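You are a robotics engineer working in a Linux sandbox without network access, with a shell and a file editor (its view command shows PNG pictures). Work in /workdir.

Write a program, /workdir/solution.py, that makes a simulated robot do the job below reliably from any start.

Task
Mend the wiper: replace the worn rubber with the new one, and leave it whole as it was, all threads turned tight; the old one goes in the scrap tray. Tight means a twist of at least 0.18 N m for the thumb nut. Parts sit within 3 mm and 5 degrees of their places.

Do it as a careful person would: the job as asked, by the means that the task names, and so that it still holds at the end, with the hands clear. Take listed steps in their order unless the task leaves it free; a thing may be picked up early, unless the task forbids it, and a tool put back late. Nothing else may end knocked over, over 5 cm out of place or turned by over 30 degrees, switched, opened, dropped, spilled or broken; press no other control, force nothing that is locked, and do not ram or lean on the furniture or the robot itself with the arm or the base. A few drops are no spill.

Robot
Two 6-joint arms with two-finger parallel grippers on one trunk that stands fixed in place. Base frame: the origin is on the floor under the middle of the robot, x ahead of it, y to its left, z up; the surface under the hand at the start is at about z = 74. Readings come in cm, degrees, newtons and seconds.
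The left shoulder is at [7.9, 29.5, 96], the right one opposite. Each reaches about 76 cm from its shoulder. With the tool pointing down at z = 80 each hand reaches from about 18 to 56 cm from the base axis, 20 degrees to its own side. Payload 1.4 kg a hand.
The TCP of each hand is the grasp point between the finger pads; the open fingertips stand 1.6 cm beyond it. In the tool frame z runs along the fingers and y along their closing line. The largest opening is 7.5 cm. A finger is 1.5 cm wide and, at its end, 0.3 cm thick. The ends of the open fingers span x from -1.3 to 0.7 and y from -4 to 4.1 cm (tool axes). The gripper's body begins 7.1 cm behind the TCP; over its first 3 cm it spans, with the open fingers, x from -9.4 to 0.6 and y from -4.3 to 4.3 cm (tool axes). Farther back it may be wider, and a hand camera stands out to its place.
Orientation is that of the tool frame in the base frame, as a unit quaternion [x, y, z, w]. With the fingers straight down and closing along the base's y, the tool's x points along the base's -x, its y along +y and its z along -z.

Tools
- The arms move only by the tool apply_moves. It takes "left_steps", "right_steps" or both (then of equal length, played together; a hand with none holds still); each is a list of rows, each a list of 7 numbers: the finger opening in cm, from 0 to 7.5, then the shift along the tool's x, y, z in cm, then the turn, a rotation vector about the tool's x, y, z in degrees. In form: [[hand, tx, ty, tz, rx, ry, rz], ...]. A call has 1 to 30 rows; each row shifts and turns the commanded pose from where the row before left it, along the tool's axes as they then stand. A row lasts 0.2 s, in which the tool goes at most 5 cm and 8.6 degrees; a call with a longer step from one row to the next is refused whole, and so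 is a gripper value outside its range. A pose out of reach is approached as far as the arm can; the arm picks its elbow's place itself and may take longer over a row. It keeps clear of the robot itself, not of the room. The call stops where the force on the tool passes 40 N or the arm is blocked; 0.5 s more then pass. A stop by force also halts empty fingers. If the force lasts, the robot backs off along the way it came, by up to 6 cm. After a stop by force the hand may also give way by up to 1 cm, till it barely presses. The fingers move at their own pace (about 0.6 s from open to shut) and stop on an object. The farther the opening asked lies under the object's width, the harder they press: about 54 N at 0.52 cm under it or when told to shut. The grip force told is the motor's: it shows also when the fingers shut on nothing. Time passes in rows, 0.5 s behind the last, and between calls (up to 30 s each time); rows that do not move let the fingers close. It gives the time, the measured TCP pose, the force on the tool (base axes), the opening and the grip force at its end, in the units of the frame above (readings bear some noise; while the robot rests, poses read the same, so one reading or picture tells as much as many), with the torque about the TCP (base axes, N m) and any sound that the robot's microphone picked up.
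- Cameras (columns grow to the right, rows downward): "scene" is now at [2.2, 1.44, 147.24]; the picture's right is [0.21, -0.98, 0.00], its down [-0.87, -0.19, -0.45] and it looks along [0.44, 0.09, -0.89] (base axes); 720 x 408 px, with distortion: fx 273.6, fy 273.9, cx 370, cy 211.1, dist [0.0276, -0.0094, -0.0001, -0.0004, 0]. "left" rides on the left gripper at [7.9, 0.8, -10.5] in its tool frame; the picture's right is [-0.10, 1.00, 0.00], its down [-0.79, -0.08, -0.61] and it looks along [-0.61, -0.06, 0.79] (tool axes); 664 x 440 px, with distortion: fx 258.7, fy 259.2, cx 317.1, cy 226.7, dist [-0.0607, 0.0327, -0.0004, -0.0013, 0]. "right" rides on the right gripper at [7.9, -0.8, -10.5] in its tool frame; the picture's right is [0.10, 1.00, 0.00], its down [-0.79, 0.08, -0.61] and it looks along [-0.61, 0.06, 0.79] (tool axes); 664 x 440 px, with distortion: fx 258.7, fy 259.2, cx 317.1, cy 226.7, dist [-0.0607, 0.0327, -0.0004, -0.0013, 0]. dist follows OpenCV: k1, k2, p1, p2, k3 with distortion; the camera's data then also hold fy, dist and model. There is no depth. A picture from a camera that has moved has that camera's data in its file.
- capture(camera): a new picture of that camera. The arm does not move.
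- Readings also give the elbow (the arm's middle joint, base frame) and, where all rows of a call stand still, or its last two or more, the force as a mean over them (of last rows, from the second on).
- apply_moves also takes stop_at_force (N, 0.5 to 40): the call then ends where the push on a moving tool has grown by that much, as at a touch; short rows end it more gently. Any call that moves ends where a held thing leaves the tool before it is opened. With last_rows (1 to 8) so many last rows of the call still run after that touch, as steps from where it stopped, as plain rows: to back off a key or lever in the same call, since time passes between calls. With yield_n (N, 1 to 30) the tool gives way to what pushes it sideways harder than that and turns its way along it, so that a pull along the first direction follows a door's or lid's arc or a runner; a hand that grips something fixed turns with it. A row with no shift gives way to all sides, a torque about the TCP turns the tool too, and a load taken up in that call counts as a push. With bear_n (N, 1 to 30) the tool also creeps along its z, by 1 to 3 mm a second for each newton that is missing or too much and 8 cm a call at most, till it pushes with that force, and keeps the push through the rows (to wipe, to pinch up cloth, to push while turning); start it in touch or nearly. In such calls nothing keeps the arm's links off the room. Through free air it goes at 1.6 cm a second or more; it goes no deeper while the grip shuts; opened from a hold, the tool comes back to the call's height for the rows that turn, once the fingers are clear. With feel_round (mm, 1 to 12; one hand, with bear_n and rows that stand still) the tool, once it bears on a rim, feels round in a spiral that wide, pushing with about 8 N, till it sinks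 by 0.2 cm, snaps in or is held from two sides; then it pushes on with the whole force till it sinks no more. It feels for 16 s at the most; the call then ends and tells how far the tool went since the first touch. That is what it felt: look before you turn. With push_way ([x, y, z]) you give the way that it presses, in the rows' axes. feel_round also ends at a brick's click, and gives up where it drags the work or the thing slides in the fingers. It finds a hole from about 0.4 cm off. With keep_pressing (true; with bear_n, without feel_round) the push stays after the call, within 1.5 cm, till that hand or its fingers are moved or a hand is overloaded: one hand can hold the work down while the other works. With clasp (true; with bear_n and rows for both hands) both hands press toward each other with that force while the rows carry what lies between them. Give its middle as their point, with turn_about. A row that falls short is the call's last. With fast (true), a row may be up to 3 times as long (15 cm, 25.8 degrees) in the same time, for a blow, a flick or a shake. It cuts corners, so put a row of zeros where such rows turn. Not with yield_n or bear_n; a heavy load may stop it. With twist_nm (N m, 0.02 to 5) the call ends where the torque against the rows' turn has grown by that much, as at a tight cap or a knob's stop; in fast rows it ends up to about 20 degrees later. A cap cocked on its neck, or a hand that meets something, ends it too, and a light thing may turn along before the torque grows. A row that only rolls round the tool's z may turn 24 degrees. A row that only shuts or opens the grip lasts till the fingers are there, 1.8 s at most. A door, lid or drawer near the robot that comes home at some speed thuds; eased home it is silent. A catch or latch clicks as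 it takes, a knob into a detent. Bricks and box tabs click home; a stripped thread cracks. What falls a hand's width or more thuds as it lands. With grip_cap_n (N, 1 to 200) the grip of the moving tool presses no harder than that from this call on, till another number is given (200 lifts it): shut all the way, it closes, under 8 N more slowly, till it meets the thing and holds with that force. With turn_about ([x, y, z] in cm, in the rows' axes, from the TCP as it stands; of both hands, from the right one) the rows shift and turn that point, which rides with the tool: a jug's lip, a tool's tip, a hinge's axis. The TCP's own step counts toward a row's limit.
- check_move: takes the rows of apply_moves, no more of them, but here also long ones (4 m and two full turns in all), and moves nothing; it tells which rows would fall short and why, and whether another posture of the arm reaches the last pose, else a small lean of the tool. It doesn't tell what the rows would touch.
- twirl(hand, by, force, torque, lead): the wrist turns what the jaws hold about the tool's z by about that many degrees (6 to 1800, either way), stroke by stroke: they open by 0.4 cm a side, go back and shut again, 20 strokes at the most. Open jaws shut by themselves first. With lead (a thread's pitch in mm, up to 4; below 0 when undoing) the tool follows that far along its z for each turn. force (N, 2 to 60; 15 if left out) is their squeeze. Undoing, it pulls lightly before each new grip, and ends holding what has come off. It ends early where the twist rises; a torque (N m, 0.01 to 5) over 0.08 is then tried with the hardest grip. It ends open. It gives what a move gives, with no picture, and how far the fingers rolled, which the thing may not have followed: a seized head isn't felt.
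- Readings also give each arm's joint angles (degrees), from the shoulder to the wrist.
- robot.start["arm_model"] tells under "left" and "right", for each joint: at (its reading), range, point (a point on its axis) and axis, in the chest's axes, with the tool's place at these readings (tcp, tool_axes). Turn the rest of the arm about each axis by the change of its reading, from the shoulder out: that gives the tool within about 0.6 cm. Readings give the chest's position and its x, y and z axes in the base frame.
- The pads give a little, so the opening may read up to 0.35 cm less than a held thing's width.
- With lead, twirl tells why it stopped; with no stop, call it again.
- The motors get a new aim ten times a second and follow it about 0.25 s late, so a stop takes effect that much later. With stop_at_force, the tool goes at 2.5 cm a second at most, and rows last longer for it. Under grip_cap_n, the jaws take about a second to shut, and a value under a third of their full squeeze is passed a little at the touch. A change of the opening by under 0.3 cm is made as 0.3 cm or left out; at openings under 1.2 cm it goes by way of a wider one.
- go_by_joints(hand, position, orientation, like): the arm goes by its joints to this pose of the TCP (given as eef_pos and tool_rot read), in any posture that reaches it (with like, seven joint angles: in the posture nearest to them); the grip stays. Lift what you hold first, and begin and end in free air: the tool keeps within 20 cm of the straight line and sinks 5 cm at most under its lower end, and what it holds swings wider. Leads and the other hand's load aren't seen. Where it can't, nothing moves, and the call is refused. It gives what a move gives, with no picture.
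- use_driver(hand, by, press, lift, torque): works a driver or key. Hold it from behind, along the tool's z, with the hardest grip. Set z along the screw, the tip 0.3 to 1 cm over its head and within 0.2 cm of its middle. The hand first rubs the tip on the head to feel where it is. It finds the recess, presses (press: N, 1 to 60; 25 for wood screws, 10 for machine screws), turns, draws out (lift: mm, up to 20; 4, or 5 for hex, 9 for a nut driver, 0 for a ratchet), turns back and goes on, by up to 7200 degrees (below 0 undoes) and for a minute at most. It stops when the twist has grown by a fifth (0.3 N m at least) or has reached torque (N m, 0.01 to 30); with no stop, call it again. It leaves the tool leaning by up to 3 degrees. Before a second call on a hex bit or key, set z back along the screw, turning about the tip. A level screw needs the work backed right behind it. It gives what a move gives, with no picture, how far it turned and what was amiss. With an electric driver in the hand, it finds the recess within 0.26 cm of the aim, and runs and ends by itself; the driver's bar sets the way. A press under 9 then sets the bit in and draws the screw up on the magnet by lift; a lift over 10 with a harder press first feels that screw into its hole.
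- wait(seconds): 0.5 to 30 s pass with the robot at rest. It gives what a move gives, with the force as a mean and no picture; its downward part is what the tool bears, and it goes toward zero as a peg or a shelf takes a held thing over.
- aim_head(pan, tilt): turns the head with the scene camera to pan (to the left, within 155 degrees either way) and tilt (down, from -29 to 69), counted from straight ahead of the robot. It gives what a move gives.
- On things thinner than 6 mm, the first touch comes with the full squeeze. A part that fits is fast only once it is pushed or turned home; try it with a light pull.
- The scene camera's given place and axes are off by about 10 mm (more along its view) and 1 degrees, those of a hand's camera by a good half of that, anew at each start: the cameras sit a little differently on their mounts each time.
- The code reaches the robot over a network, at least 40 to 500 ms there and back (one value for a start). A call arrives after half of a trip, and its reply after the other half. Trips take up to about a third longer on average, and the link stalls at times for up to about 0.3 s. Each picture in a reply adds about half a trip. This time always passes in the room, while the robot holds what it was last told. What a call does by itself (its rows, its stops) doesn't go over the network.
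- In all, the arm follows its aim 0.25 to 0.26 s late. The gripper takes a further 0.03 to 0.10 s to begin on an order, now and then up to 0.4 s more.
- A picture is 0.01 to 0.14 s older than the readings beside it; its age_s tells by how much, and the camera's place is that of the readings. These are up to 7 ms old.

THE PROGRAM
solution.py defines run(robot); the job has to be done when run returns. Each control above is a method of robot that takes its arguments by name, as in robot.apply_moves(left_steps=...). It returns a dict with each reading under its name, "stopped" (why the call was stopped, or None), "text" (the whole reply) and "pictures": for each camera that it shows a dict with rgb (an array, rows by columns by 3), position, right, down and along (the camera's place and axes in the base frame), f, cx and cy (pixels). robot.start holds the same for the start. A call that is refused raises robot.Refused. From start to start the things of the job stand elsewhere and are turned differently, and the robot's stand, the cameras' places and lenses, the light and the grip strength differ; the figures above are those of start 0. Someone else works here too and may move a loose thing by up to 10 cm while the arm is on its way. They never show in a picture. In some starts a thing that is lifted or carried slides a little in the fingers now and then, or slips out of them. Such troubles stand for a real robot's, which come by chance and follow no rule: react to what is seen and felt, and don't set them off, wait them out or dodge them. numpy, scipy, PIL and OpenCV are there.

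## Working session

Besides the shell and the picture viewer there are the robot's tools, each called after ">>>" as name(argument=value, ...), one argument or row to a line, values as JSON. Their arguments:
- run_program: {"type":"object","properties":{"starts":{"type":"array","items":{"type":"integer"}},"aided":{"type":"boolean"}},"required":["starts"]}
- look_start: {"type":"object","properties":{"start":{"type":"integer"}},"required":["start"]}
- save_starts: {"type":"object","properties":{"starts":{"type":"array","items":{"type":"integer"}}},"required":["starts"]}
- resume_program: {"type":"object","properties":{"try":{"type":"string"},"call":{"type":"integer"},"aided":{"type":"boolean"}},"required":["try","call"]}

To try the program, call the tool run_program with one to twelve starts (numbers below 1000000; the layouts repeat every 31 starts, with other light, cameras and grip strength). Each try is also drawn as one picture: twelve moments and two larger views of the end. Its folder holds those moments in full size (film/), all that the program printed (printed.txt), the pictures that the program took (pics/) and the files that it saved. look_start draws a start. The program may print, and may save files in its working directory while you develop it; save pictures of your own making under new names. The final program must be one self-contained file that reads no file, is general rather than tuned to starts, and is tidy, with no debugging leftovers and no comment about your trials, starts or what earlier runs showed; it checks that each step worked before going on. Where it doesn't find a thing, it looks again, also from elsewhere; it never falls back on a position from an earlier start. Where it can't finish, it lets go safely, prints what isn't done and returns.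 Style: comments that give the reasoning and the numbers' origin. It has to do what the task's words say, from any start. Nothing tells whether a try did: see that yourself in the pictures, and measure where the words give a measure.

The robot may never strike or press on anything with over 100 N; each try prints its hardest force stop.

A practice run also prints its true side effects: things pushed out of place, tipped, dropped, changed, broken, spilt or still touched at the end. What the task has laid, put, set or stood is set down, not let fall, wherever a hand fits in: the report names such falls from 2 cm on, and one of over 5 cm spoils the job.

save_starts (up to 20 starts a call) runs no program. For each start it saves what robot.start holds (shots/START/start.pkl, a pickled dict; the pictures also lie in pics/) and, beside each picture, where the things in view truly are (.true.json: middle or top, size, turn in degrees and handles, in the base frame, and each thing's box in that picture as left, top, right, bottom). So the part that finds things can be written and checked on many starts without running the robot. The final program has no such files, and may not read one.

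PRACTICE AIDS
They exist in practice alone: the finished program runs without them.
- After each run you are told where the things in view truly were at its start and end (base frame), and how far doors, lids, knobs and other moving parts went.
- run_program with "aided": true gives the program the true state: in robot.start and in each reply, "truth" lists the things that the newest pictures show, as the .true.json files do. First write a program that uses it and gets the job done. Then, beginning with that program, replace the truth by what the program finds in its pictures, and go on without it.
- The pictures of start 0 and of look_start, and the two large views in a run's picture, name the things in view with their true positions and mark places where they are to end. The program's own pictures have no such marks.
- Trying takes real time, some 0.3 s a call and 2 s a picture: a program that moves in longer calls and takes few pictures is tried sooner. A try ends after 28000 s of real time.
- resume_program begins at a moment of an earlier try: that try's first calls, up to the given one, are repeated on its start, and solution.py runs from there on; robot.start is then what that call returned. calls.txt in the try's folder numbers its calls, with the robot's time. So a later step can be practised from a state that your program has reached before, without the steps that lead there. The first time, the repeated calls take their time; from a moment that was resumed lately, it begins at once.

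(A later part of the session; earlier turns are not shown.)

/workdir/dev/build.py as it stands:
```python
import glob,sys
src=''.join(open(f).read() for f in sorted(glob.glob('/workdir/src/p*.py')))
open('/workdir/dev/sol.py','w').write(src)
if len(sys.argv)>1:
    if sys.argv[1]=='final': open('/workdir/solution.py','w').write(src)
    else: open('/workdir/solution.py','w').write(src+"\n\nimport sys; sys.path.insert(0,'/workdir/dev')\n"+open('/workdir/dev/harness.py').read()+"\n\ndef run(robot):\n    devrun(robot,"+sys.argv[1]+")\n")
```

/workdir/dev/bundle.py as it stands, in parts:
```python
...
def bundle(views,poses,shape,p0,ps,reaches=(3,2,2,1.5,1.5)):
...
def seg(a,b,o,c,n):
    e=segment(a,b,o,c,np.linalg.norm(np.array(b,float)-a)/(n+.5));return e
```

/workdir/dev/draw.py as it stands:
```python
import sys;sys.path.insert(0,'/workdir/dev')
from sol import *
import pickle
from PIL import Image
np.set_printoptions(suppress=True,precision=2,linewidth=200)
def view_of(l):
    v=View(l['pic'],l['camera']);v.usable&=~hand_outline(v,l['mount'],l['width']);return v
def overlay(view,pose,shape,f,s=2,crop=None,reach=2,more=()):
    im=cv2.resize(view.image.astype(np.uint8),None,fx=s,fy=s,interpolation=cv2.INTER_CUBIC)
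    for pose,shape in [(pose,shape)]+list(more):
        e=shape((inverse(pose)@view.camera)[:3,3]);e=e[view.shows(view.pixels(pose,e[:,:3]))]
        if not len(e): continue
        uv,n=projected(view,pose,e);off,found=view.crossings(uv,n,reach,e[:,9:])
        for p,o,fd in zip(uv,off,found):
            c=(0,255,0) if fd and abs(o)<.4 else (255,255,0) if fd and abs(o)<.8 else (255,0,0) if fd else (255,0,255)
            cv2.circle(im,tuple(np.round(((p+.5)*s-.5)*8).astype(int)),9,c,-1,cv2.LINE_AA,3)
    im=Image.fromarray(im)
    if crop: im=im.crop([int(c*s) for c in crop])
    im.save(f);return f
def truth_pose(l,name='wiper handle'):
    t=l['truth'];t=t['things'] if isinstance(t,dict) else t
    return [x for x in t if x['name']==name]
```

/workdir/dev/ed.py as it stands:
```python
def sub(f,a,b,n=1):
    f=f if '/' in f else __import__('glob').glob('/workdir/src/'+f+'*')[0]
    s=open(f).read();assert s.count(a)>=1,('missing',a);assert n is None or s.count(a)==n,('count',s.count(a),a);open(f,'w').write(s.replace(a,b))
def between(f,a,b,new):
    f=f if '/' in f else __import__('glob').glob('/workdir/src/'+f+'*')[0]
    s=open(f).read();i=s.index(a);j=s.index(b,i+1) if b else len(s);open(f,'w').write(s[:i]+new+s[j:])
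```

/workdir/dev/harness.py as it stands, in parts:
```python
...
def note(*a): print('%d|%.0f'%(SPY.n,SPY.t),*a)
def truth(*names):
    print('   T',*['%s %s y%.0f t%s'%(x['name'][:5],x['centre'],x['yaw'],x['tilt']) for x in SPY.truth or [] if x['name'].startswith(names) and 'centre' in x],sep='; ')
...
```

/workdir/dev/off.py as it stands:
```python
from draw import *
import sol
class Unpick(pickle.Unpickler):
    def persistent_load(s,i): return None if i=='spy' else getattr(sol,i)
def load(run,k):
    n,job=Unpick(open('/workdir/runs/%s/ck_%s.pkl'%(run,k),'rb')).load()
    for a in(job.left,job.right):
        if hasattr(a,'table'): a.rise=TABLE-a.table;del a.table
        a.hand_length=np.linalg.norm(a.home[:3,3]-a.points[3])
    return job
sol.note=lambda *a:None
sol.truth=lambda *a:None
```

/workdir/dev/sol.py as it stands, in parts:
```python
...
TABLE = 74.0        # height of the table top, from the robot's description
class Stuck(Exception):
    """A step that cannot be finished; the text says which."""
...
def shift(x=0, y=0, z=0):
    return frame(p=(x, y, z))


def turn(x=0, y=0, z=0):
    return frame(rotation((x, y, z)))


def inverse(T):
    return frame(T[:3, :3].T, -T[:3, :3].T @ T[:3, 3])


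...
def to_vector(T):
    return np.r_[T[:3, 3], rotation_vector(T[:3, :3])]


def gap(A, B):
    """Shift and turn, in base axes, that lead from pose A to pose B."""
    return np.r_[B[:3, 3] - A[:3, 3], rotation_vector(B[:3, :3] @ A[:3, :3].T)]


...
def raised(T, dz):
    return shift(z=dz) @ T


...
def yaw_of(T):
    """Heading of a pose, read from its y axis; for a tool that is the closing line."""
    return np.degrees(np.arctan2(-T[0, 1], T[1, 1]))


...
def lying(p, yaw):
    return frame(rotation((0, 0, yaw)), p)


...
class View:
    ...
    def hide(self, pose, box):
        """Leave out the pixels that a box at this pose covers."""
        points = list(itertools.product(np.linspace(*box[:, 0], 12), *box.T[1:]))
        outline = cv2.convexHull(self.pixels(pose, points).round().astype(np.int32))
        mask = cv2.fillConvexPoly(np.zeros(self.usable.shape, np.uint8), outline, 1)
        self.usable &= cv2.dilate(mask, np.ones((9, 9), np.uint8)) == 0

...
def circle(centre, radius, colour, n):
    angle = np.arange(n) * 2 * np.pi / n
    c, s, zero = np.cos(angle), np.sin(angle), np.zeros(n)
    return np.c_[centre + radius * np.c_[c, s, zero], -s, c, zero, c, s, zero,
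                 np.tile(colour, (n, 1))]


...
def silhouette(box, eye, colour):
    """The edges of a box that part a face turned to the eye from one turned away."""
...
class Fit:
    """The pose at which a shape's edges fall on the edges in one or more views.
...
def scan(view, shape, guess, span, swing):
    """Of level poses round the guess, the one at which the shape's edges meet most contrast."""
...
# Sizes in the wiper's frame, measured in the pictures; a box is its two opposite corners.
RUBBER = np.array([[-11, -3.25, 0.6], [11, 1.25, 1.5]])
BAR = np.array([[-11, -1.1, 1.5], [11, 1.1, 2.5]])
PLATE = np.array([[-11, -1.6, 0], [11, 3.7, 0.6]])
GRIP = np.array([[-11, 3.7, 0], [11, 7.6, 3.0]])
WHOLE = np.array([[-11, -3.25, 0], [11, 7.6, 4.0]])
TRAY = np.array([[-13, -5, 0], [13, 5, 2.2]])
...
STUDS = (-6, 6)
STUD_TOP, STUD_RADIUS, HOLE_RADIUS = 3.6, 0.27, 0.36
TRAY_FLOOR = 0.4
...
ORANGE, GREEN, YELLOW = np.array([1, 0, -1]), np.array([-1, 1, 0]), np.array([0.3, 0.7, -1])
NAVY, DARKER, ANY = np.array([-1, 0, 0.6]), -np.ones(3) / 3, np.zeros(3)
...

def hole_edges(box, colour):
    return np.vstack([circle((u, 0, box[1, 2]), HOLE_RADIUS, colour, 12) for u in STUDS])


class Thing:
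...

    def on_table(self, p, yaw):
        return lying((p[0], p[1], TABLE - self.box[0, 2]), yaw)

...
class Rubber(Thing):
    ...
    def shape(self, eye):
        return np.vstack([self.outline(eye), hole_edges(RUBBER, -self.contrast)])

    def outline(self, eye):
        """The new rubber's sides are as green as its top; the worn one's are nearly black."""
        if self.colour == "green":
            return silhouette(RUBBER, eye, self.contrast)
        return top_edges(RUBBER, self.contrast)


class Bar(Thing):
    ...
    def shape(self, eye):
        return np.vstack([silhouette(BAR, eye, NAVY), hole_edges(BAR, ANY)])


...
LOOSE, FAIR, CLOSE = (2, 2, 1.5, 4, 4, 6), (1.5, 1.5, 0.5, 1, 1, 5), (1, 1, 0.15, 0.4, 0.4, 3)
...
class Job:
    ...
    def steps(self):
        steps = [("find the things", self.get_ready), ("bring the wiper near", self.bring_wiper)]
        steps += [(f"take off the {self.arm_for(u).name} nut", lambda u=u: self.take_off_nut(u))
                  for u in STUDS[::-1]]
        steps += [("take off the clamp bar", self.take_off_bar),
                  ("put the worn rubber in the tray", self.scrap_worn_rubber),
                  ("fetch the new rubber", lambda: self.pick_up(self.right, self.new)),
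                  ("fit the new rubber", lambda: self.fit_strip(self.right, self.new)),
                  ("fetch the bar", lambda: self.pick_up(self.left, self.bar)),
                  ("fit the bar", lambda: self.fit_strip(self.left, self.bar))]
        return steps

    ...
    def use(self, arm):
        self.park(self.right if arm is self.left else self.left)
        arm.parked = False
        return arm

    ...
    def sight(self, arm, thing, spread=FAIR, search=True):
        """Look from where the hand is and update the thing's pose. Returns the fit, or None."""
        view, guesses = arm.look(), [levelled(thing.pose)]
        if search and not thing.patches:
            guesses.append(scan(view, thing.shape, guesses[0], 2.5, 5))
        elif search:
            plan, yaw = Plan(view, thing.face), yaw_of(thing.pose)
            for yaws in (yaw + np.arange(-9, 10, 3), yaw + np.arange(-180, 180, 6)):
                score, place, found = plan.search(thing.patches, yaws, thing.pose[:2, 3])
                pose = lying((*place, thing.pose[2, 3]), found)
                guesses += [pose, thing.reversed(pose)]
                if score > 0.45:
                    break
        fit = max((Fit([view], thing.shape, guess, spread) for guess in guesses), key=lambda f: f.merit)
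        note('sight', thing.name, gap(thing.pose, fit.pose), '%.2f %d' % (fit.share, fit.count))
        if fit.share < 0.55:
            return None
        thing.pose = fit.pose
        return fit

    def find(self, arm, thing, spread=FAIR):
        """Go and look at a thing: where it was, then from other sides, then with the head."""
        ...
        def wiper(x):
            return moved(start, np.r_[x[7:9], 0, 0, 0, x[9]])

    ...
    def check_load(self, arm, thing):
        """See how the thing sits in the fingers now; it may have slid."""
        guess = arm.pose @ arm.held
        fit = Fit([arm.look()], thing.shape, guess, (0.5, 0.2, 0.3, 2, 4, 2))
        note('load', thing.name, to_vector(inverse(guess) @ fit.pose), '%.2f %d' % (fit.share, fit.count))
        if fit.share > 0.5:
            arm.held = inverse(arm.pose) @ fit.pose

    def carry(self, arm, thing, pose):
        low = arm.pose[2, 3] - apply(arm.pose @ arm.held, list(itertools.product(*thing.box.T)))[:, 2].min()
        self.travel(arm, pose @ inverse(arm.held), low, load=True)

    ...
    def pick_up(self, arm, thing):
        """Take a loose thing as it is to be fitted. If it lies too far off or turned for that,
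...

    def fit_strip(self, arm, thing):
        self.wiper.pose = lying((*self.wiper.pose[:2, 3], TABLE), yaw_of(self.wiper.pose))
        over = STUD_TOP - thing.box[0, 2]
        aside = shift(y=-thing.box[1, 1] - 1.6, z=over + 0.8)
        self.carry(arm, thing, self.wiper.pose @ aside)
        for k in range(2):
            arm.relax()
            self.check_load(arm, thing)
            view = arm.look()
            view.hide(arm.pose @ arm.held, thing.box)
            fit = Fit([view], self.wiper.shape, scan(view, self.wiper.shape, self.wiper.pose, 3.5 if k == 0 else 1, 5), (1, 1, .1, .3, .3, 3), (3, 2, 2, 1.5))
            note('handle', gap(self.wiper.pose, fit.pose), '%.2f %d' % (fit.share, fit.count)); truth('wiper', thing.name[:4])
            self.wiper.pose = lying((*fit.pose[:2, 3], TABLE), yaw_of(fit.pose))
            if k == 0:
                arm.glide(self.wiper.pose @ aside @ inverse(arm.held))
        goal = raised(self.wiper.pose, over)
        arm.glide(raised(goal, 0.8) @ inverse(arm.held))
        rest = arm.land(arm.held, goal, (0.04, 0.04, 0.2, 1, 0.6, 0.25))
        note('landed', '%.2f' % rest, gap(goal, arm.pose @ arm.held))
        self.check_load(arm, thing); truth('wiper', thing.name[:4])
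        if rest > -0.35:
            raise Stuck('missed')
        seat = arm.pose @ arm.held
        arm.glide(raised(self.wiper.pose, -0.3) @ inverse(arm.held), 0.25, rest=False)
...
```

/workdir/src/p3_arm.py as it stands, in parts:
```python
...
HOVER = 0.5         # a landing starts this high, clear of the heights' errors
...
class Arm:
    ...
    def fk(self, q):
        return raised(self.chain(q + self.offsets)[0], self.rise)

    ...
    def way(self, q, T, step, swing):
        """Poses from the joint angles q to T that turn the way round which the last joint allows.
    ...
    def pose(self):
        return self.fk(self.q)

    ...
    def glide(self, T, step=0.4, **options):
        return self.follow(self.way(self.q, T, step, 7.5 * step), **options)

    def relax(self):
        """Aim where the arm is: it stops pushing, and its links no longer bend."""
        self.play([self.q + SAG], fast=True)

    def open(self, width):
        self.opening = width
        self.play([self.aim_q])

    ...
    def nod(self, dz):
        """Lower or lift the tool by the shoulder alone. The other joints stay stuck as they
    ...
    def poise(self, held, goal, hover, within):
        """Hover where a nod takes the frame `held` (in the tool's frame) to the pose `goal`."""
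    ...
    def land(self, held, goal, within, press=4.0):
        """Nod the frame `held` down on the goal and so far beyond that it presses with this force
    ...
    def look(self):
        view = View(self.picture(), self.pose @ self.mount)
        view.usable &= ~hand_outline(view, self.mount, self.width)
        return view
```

View /tmp/m.png

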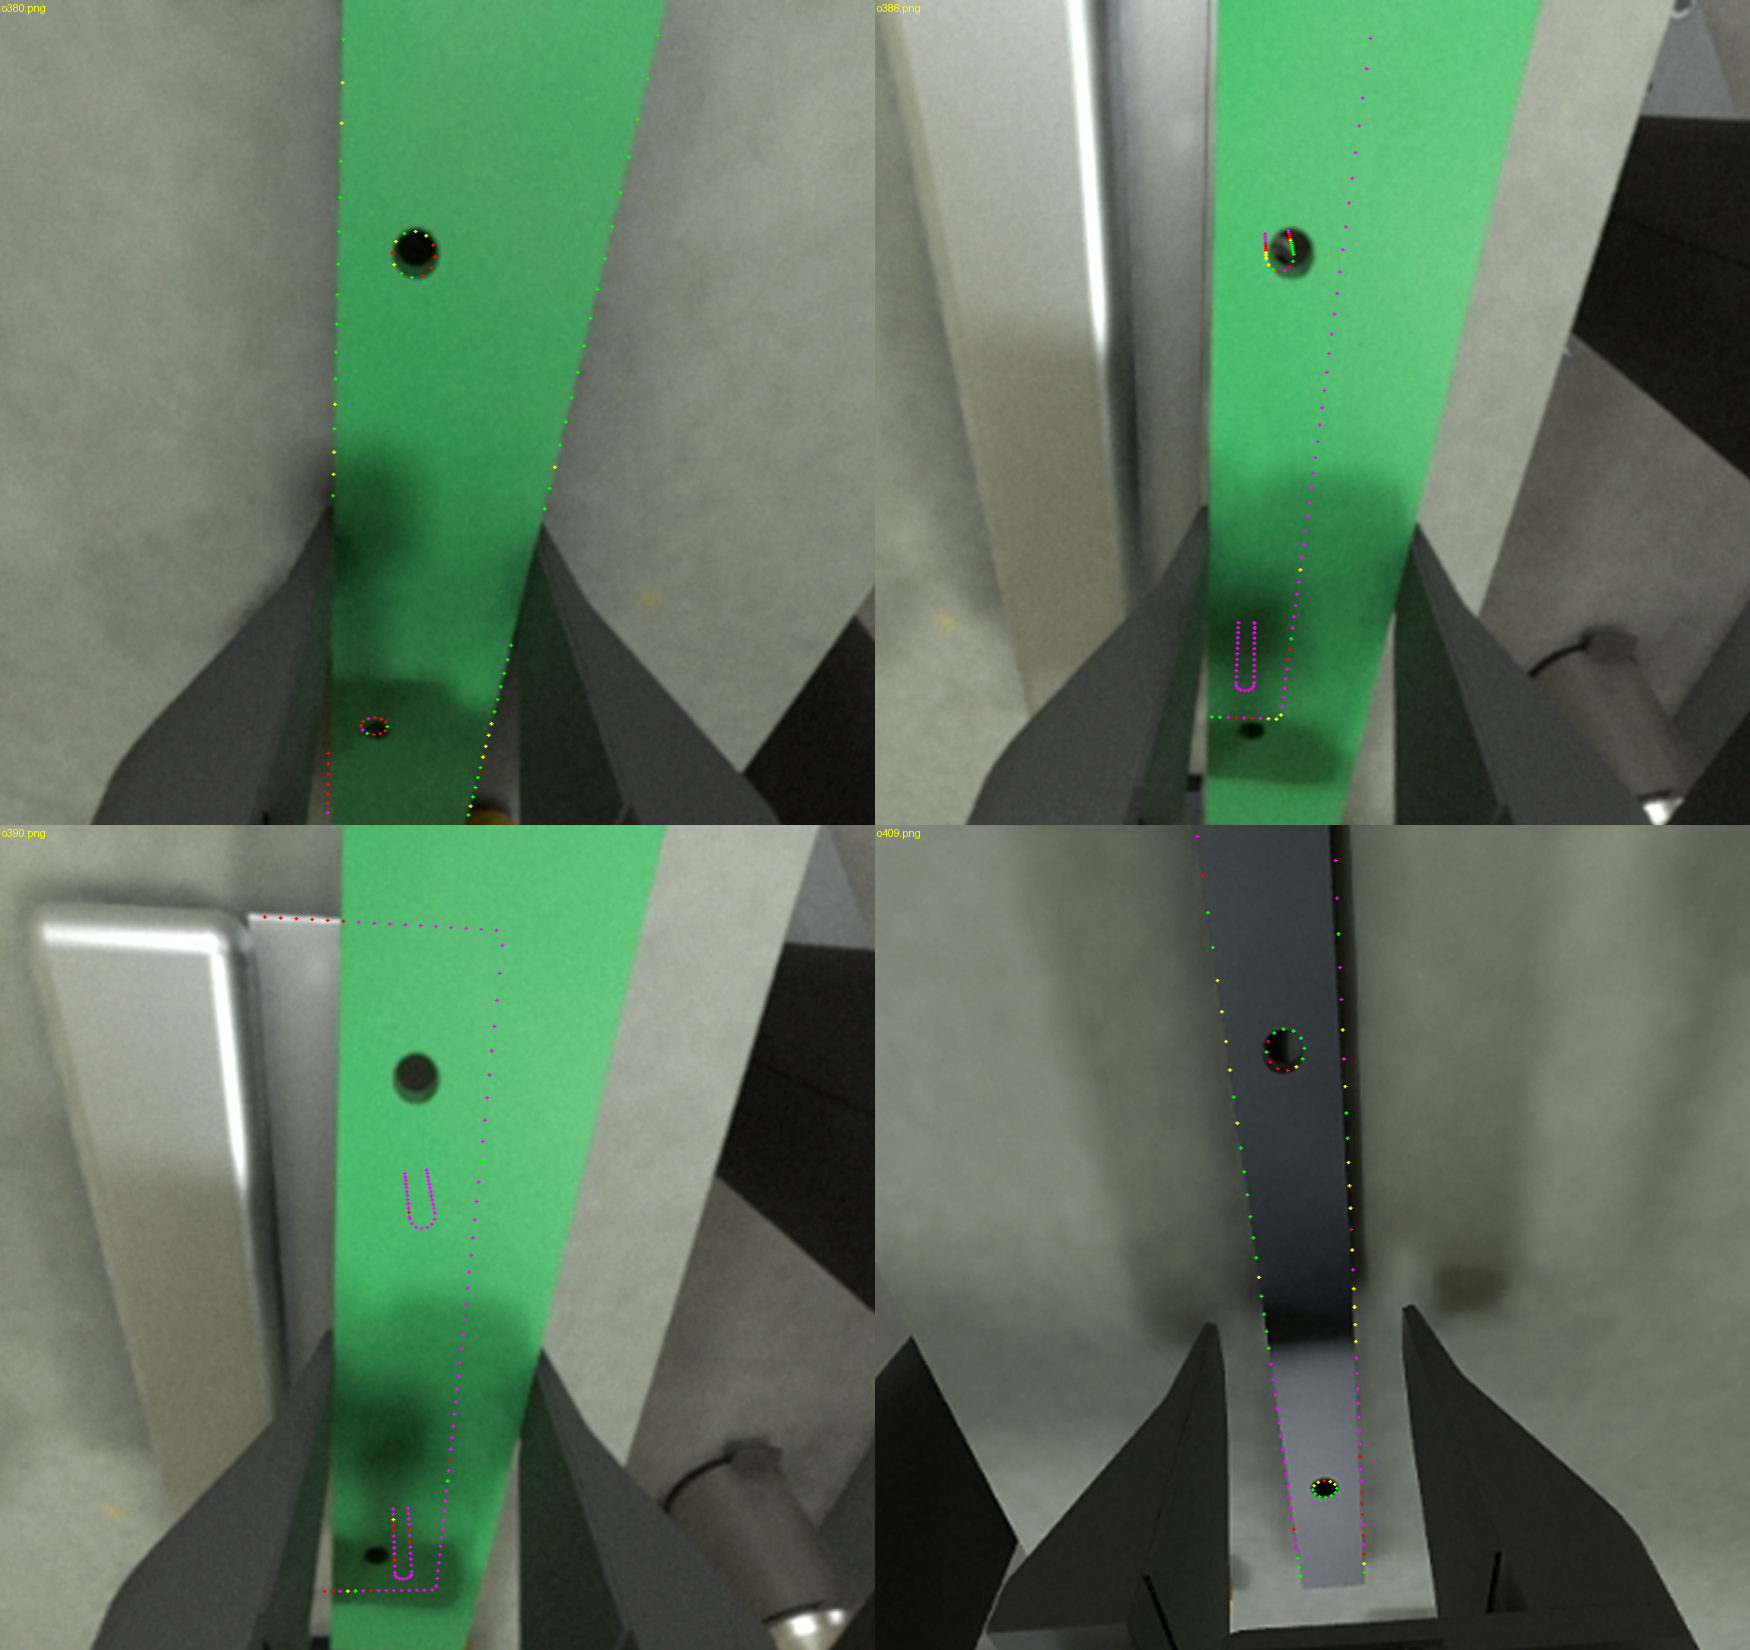

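```bash
cd /workdir; python3 - <<'E'
import sys;sys.path.insert(0,'/workdir/dev')
from off import *
from bundle import *
L=pickle.load(open('runs/042_start29/log.pkl','rb'))
job=load('042_start29',7);A=job.right
def mk(C,HC,z,ys):
  def shape(eye,p):
    y0,y1,hr,l=p;o=[]
    def add(n,e): o.append((n,e,np.ones(len(e),bool)))
    for s,y,yy in((-1,y0,ys[0]),(1,y1,ys[1])):
        zz=z[1] if s*eye[1]<s*yy else z[0]
        add('side%d'%s,seg((-11,y,zz),(11,y,zz),(0,s,0),C,40))
        zz=z[1] if s*eye[0]<11 else z[0]
        add('end',seg((s*l,ys[0],zz),(s*l,ys[1],zz),(s,0,0),C,8))
    for u in STUDS: add('hole%d'%u,circle((u,0,z[1]),hr,HC,16))
    return o
  return shape
for ns,thing in(((372,374),job.new),((380,385,389,396),job.new),((405,407,409,411,413,415),job.bar),((421,426,430,437),job.bar)):
    V=[];P=[]
    for l in L:
        if l['n'] in ns:
            v=view_of(l);V.append(v);arm=job.right if thing is job.new else job.left
            if ns[0] in(380,): G=arm.fk(l['q'])@A.held
            elif ns[0]==421: G=arm.fk(l['q'])@load('042_start29',9).left.held
            elif thing is job.new: G=A.fk(L[7]['q']);G=job.new.pose
            else: G=load('042_start29',9).bar.pose
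            P.append(Fit([v],thing.shape,G,FAIR).pose)
    sh=mk(GREEN,-GREEN,(.6,1.5),(-3.25,1.25)) if thing is job.new else mk(ANY,ANY,(1.5,2.5),(-1.1,1.1))
    p0=np.r_[thing.box[:,1],.36,11.]
    P2,p,sd,res=bundle(V,P,sh,p0,[.3,.3,.1,.1],(4,3,3,2,2,1.5,1.5));print(thing.name,ns,p,sd);print('  ',{str(k):v for k,v in res.items()})
    for l,b in zip([l for l in L if l['n'] in ns],P2):
        arm=job.right if thing is job.new else job.left
        print('   ',to_vector(b),'in tool',to_vector(inverse(arm.fk(l['q'])@turn(y=180))@b@shift(*thing.box.mean(0)*[1,1,0]+thing.box[0]*[0,0,1])))
E
```

```text
new rubber (372, 374) [-3.18  1.31  0.35 11.01] [0.01 0.01 0.   0.04]
   {'end': (0.02, 0.16, 16), 'hole-6': (-0.17, 0.18, 32), 'hole6': (0.06, 0.18, 32), 'side-1': (0.03, 0.13, 76), 'side1': (0.02, 0.15, 75)}
    [ 33.67 -30.53  73.38  -1.44   1.06 -88.76] in tool [   0.68   -0.36   -7.48    0.68    0.2  -178.01]
    [ 33.68 -30.56  73.33  -1.18   0.61 -88.64] in tool [   0.08    0.08   -3.67   -0.2     1.42 -179.37]
new rubber (380, 385, 389, 396) [-3.04  1.23  0.35 11.  ] [0.02 0.01 0.   0.1 ]
   {'hole-6': (-0.39, 0.42, 61), 'hole6': (0.11, 0.16, 64), 'side-1': (0.0, 0.09, 119), 'side1': (-0.02, 0.16, 95)}
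    [ 33.48 -30.71  74.65  -1.07   0.21 -88.8 ] in tool [  -0.      0.1    -1.72   -0.27    0.39 -179.93]
    [ 28.28   0.58  78.4   -1.79  -1.   -90.87] in tool [  -0.03    0.08   -1.7    -0.57   -2.56 -179.87]
    [ 28.94  -1.94  77.83  -1.55  -0.05 -93.95] in tool [  -0.03    0.08   -1.69   -0.62   -2.87 -179.87]
    [ 32.28  -3.48  76.92  -3.22   0.53 -98.7 ] in tool [  -0.02    0.08   -1.72   -0.76   -2.2  -179.87]
clamp bar (405, 407, 409, 411, 413, 415) [-1.08  1.09  0.39 11.  ] [0.01 0.01 0.   0.01]
   {'end': (0.01, 0.1, 48), 'hole-6': (0.02, 0.12, 94), 'hole6': (-0.05, 0.1, 96), 'side-1': (-0.01, 0.1, 222), 'side1': (0.0, 0.13, 220)}
    [ 33.92  27.63  72.41   0.13  -0.1  -89.92] in tool [  0.69  -0.01  -9.99   0.78  -0.91 -86.79]
    [ 33.81  27.74  72.53  -0.65   0.93 -90.  ] in tool [ 0.2   0.09 -7.38  0.04 -0.08 -1.94]
    [ 33.7   27.77  72.53  -2.33   3.1  -90.02] in tool [ 0.17 -0.1  -3.62 -3.22  0.23 -0.49]
    [ 33.87  27.77  72.43   0.17  -0.08 -89.46] in tool [ -0.39   0.36 -10.54  -0.43   0.28 -83.1 ]
    [ 33.74  27.7   72.53  -1.54   2.01 -89.94] in tool [ 0.38  0.25 -7.36 -1.22 -0.04 -2.5 ]
    [ 33.71  27.78  72.55  -2.17   3.17 -90.02] in tool [ 0.03 -0.15 -3.55 -3.1   0.4  -0.47]
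clamp bar (421, 426, 430, 437) [-1.09  1.09  0.38 11.  ] [0.01 0.01 0.   0.1 ]
   {'hole-6': (-0.08, 0.23, 63), 'hole6': (0.04, 0.08, 64), 'side-1': (-0.02, 0.11, 84), 'side1': (-0.0, 0.12, 69)}
    [ 33.82  27.83  73.92   0.54  -0.14 -89.94] in tool [ 0.02  0.03 -1.56  1.   -0.71  0.25]
    [ 29.42  -1.77  76.72  -2.2    0.55 -96.96] in tool [ 0.02  0.   -1.59 -0.5  -1.12  0.15]
    [ 32.5   -2.85  76.8   -0.98   0.79 -93.55] in tool [ 0.01  0.01 -1.56 -0.16 -0.9   0.11]
    [ 35.25  -3.22  76.18  -1.69   3.11 -96.95] in tool [ 0.03 -0.03 -1.59 -2.63 -0.67 -0.04]
```

```bash
cd /workdir; python3 - <<'E'
import sys;sys.path.insert(0,'dev')
from ed import *
sub('p2',"RUBBER = np.array([[-11, -3.25, 0.6], [11, 1.25, 1.5]])","RUBBER = np.array([[-11, -3.2, 0.6], [11, 1.3, 1.5]])")
sub('p2',"WHOLE = np.array([[-11, -3.25, 0]","WHOLE = np.array([[-11, -3.2, 0]")
sub('p2',"BAR = np.array([[-11, -1.1, 1.5], [11, 1.1, 2.5]])","BAR = np.array([[-11, -1.09, 1.5], [11, 1.09, 2.5]])")
sub('p2',"STUD_TOP, STUD_RADIUS, HOLE_RADIUS = 3.6, 0.27, 0.36","STUD_TOP, STUD_RADIUS = 3.6, 0.29")
sub('p2','''def hole_edges(box, colour):
    return np.vstack([circle((u, 0, box[1, 2]), HOLE_RADIUS, colour, 12) for u in STUDS])''','''def hole_edges(box, radius, colour):
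    return np.vstack([circle((u, 0, box[1, 2]), radius, colour, 16) for u in STUDS])''')
sub('p2',"hole_edges(RUBBER, -self.contrast)","hole_edges(RUBBER, 0.35, -self.contrast)")
sub('p2',"        return np.vstack([silhouette(BAR, eye, NAVY), hole_edges(BAR, ANY)])","        # Against the light its top turns pale, so its edges may go either way.\n        return np.vstack([silhouette(BAR, eye, ANY), hole_edges(BAR, 0.385, ANY)])")
sub('p2','''    def on_table(self, p, yaw):''','''    def gripped(self, width):
        """Its shape in jaws that read this width."""
        return self.shape

    def on_table(self, p, yaw):''')
sub('p2','''    def outline(self, eye):''','''    def gripped(self, width):
        """Rubber gives in the jaws: it narrows to their reading and the 0.07 cm that the pads give."""
        def shape(eye):
            edges, middle = self.shape(eye), RUBBER.mean(0)[1]
            edges[:, 1] = middle + (edges[:, 1] - middle) * (width + 0.07) / np.ptp(RUBBER[:, 1])
            return edges
        return shape

    def outline(self, eye):''')
sub('p4',"Fit([arm.look()], thing.shape, guess,","Fit([arm.look()], thing.gripped(arm.width), guess,")
sub('p4',"scan(view, thing.shape, guesses[0], 2.5, 5)","scan(view, thing.shape, guesses[0], 4, 5)")
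sub('p4','''("fetch the new rubber", lambda: self.pick_up(self.right, self.new)),''','''("fetch the new rubber", lambda: self.fetch(self.right, self.new)),''')
sub('p4','''lambda: self.pick_up(self.left, self.bar)),''','''lambda: self.fetch(self.left, self.bar)),''')
between('p4','    def fit_strip(self, arm, thing):',"        goal = raised(self.wiper.pose, over)",'''    def fetch(self, arm, thing):
        self.find(self.use(arm), self.wiper)
        self.pick_up(arm, thing)

    def look_past(self, arm, thing):
        self.wiper.pose = lying((*self.wiper.pose[:2, 3], TABLE), yaw_of(self.wiper.pose))
        over = STUD_TOP - thing.box[0, 2]
        aside = shift(3 * -arm.side, -thing.box[1, 1] - 3, over + 0.8)
        self.carry(arm, thing, self.wiper.pose @ aside)
        for k in range(2):
            arm.relax()
            self.check_load(arm, thing)
            view = arm.look()
            view.hide(arm.pose @ arm.held, thing.box)
            fit = Fit([view], self.wiper.shape, scan(view, self.wiper.shape, self.wiper.pose, 1, 3), (1, 1, .1, .3, .3, 3), (3, 2, 2, 1.5))
            note('handle', gap(self.wiper.pose, fit.pose), '%.2f %d' % (fit.share, fit.count)); truth('wiper', thing.name[:4])
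            if fit.share < 0.55:
                raise Stuck('handle')
            self.wiper.pose = lying((*fit.pose[:2, 3], TABLE), yaw_of(fit.pose))
            if k == 0:
                arm.glide(self.wiper.pose @ aside @ inverse(arm.held))

    def fit_strip(self, arm, thing):
        self.look_past(arm, thing)
        over = STUD_TOP - thing.box[0, 2]
''')
E
cat > dev/a2.py <<'E'
arm,thing=(job.right,job.new) if job.wiper.rubber is None else (job.left,job.bar)
job.look_past(arm,thing)
W=job.wiper.pose;over=STUD_TOP-thing.box[0,2]
arm.glide(raised(W,over+.8)@inverse(arm.held))
for du,dv,dy in((0,.5,0),(0,0,0),(.1,0,0),(-.1,0,0),(0,.1,0),(0,-.1,0),(.2,0,0),(-.2,0,0),(0,.2,0),(0,-.2,0),(0,.15,1.5),(0,-.15,1.5)):
    goal=W@shift(du,dv,over)@turn(z=dy);n=robot.n
    ok=arm.poise(arm.held,goal,HOVER,(0.04,0.04,0.2,1,.6,.25));n=robot.n-n
    r=arm.land(arm.held,goal,(1,1,1,5,5,5));e=to_vector(inverse(goal)@arm.pose@arm.held);h=arm.held;f=robot.last[arm.name+'_force'];m=robot.last[arm.name+'_moment']
    fit=Fit([arm.look()],thing.gripped(arm.width),arm.pose@h,(.5,.2,.3,2,4,2));t={x['name']:x for x in robot.truth}
    print((du,dv,dy),ok,n,e,'slip',to_vector(inverse(arm.pose@h)@fit.pose)[[0,2,4]],f[2],m[:2],t['wiper handle']['centre'][:2],t[thing.name]['centre'],t[thing.name]['tilt'])
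    arm.nod(HOVER-r+.1)
E
python3 dev/build.py "first=6,last=6,ckpt='036_start29',after='a2.py'"
```

```text
(no output)
```

>>> resume_program(
  try="036_start29",
  call=344,
  aided=true,
)

```text
start 29: the program ran to its end; ended at 843 s after 173 calls; force stops 0; side effects: sq rubber is still touched; picture: runs/043_start29/film.png
truly, at the start (base frame, cm): wiper handle middle [52.6, 10.2, 75.8], turned -114.0 degrees; new rubber middle [60.9, -21.1, 75.0], turned -47.0 degrees; clamp bar middle [49.9, 11.4, 76.0], turned -114.0 degrees; thumb nut middle [52.3, 16.9, 77.2], turned -114.0 degrees; thumb nut middle [47.5, 5.9, 77.2], turned -114.0 degrees; worn rubber middle [49.0, 11.8, 75.0], turned -114.0 degrees; scrap top [64.4, 32.4, 74.4], turned -86.0 degrees; spare rubber board middle [64.4, -20.0, 74.3], turned -90.0 degrees; scrap tray middle [64.4, 32.4, 75.1], turned -86.0 degrees
truly, at the end (base frame, cm): wiper handle middle [33.4, 1.6, 75.8], turned -91.0 degrees; new rubber middle [29.5, 1.8, 78.1], turned -90.0 degrees; clamp bar middle [33.4, 27.8, 74.5], turned -90.0 degrees; thumb nut middle [28.6, 17.0, 74.7], turned 126.0 degrees; worn rubber middle [64.0, 32.6, 74.8], turned 4.0 degrees; scrap top [64.5, 32.4, 74.4], turned -86.0 degrees; spare rubber board middle [64.4, -20.1, 74.3], turned -90.0 degrees; scrap tray middle [64.5, 32.4, 75.1], turned -86.0 degrees
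ight new rubber [-0.1   0.07  0.    0.31  0.66 -0.11] 0.77 120
373|653 sight new rubber [ 0.18  0.07 -0.05 -0.28 -0.46  0.26] 1.00 131
375|655 sight new rubber [-0.04 -0.07 -0.02 -0.24  0.04 -0.13] 0.99 127
378|661 landed [-0.09 -0.09 -0.   -0.09  0.44 -0.5 ]
379|662 took new rubber 4.2 [-0.1  -0.11  0.   -0.08  0.48 -0.52]
381|664 load new rubber [ 0.1  -0.16 -0.05 -0.08 -0.15 -0.24] 0.94 84
   T; wiper [33.6, 1.5, 75.8] y-91 t0; new r [35.2, -30.5, 75.7] y-90 t1
381|664 == end 7
386|672 load new rubber [ 0.02  0.    0.02 -0.   -0.21 -0.03] 0.97 86
387|672 handle [ 0.07 -0.09 -0.01  0.01 -0.03 -0.2 ] 0.80 56
   T; wiper [33.6, 1.5, 75.8] y-91 t0; new r [25.3, -1.0, 78.9] y-91 t1
390|674 load new rubber [ 0.    0.    0.    0.11  0.01 -0.  ] 0.98 87
391|674 handle [ 0.02  0.   -0.    0.01 -0.03 -0.02] 0.90 63
   T; wiper [33.6, 1.5, 75.8] y-91 t0; new r [25.2, -1.0, 78.8] y-91 t1
(0, 0.5, 0) True 5 [ 0.02  0.05  0.11  0.05  0.52 -0.16] slip [-0.01 -0.03  0.05] 2.8 [-0.15, -0.01] [33.6, 1.5] [30.2, 1.6, 78.2] 1
(0, 0, 0) True 6 [ 0.23 -0.1  -0.66 -0.22 -1.15  0.08] slip [-0.01 -0.03  0.14] -1.6 [0.02, -0.01] [33.5, 1.5] [29.6, 1.5, 77.3] 1
(0.1, 0, 0) True 4 [ 0.06 -0.13 -0.44 -0.07 -1.09  0.11] slip [-0.01 -0.04 -0.03] -1.1 [0.01, -0.02] [33.5, 1.5] [29.6, 1.5, 77.5] 1
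(-0.1, 0, 0) True 4 [-0.07 -0.03  0.09 -0.24  0.23  0.06] slip [ 0.   -0.03 -0.1 ] 1.1 [-0.1, -0.05] [33.5, 1.6] [29.5, 1.9, 78.1] 1
(0, 0.1, 0) True 4 [ 0.15 -0.16 -0.54 -0.31 -0.85  0.07] slip [-0.01 -0.04 -0.1 ] -0.8 [0.04, 0.02] [33.5, 1.6] [29.5, 1.5, 77.4] 1
(0, -0.1, 0) False 10 [ 0.12 -0.15  0.02 -0.7  -0.35  0.05] slip [-0.01 -0.02 -0.12] 1.1 [0.11, -0.05] [33.5, 1.6] [29.4, 1.6, 78.1] 1
(0.2, 0, 0) False 10 [ 0.04 -0.07 -0.55 -0.4  -0.9   0.01] slip [-0.01 -0.03 -0.06] -0.9 [-0.01, -0.01] [33.5, 1.5] [29.5, 1.5, 77.4] 1
(-0.2, 0, 0) True 10 [-0.1   0.06  0.09 -0.35  0.41  0.01] slip [ 0.   -0.04 -0.24] 1.2 [-0.17, -0.01] [33.5, 1.6] [29.6, 2.0, 78.1] 1
(0, 0.2, 0) True 7 [-0.04 -0.04  0.02  0.11 -0.38  0.1 ] slip [-0.01 -0.04 -0.25] 2.0 [0.03, -0.02] [33.5, 1.6] [29.8, 1.7, 78.0] 0
(0, -0.2, 0) False 10 [ 0.06 -0.01 -0.52  0.1  -1.36 -0.1 ] slip [-0.01 -0.04 -0.08] -1.1 [0.01, -0.01] [33.5, 1.6] [29.5, 1.7, 77.4] 1
(0, 0.15, 1.5) True 9 [-0.07 -0.07 -0.01  0.26 -0.92  0.14] slip [-0.01 -0.03 -0.22] 1.8 [-0.1, 0.03] [33.5, 1.6] [29.7, 1.7, 78.0] 1
(0, -0.15, 1.5) False 10 [-0.06  0.09  0.08 -0.43 -0.86 -0.01] slip [-0.01 -0.02  0.07] 2.3 [0.15, -0.04] [33.4, 1.6] [29.5, 1.8, 78.1] 1
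```

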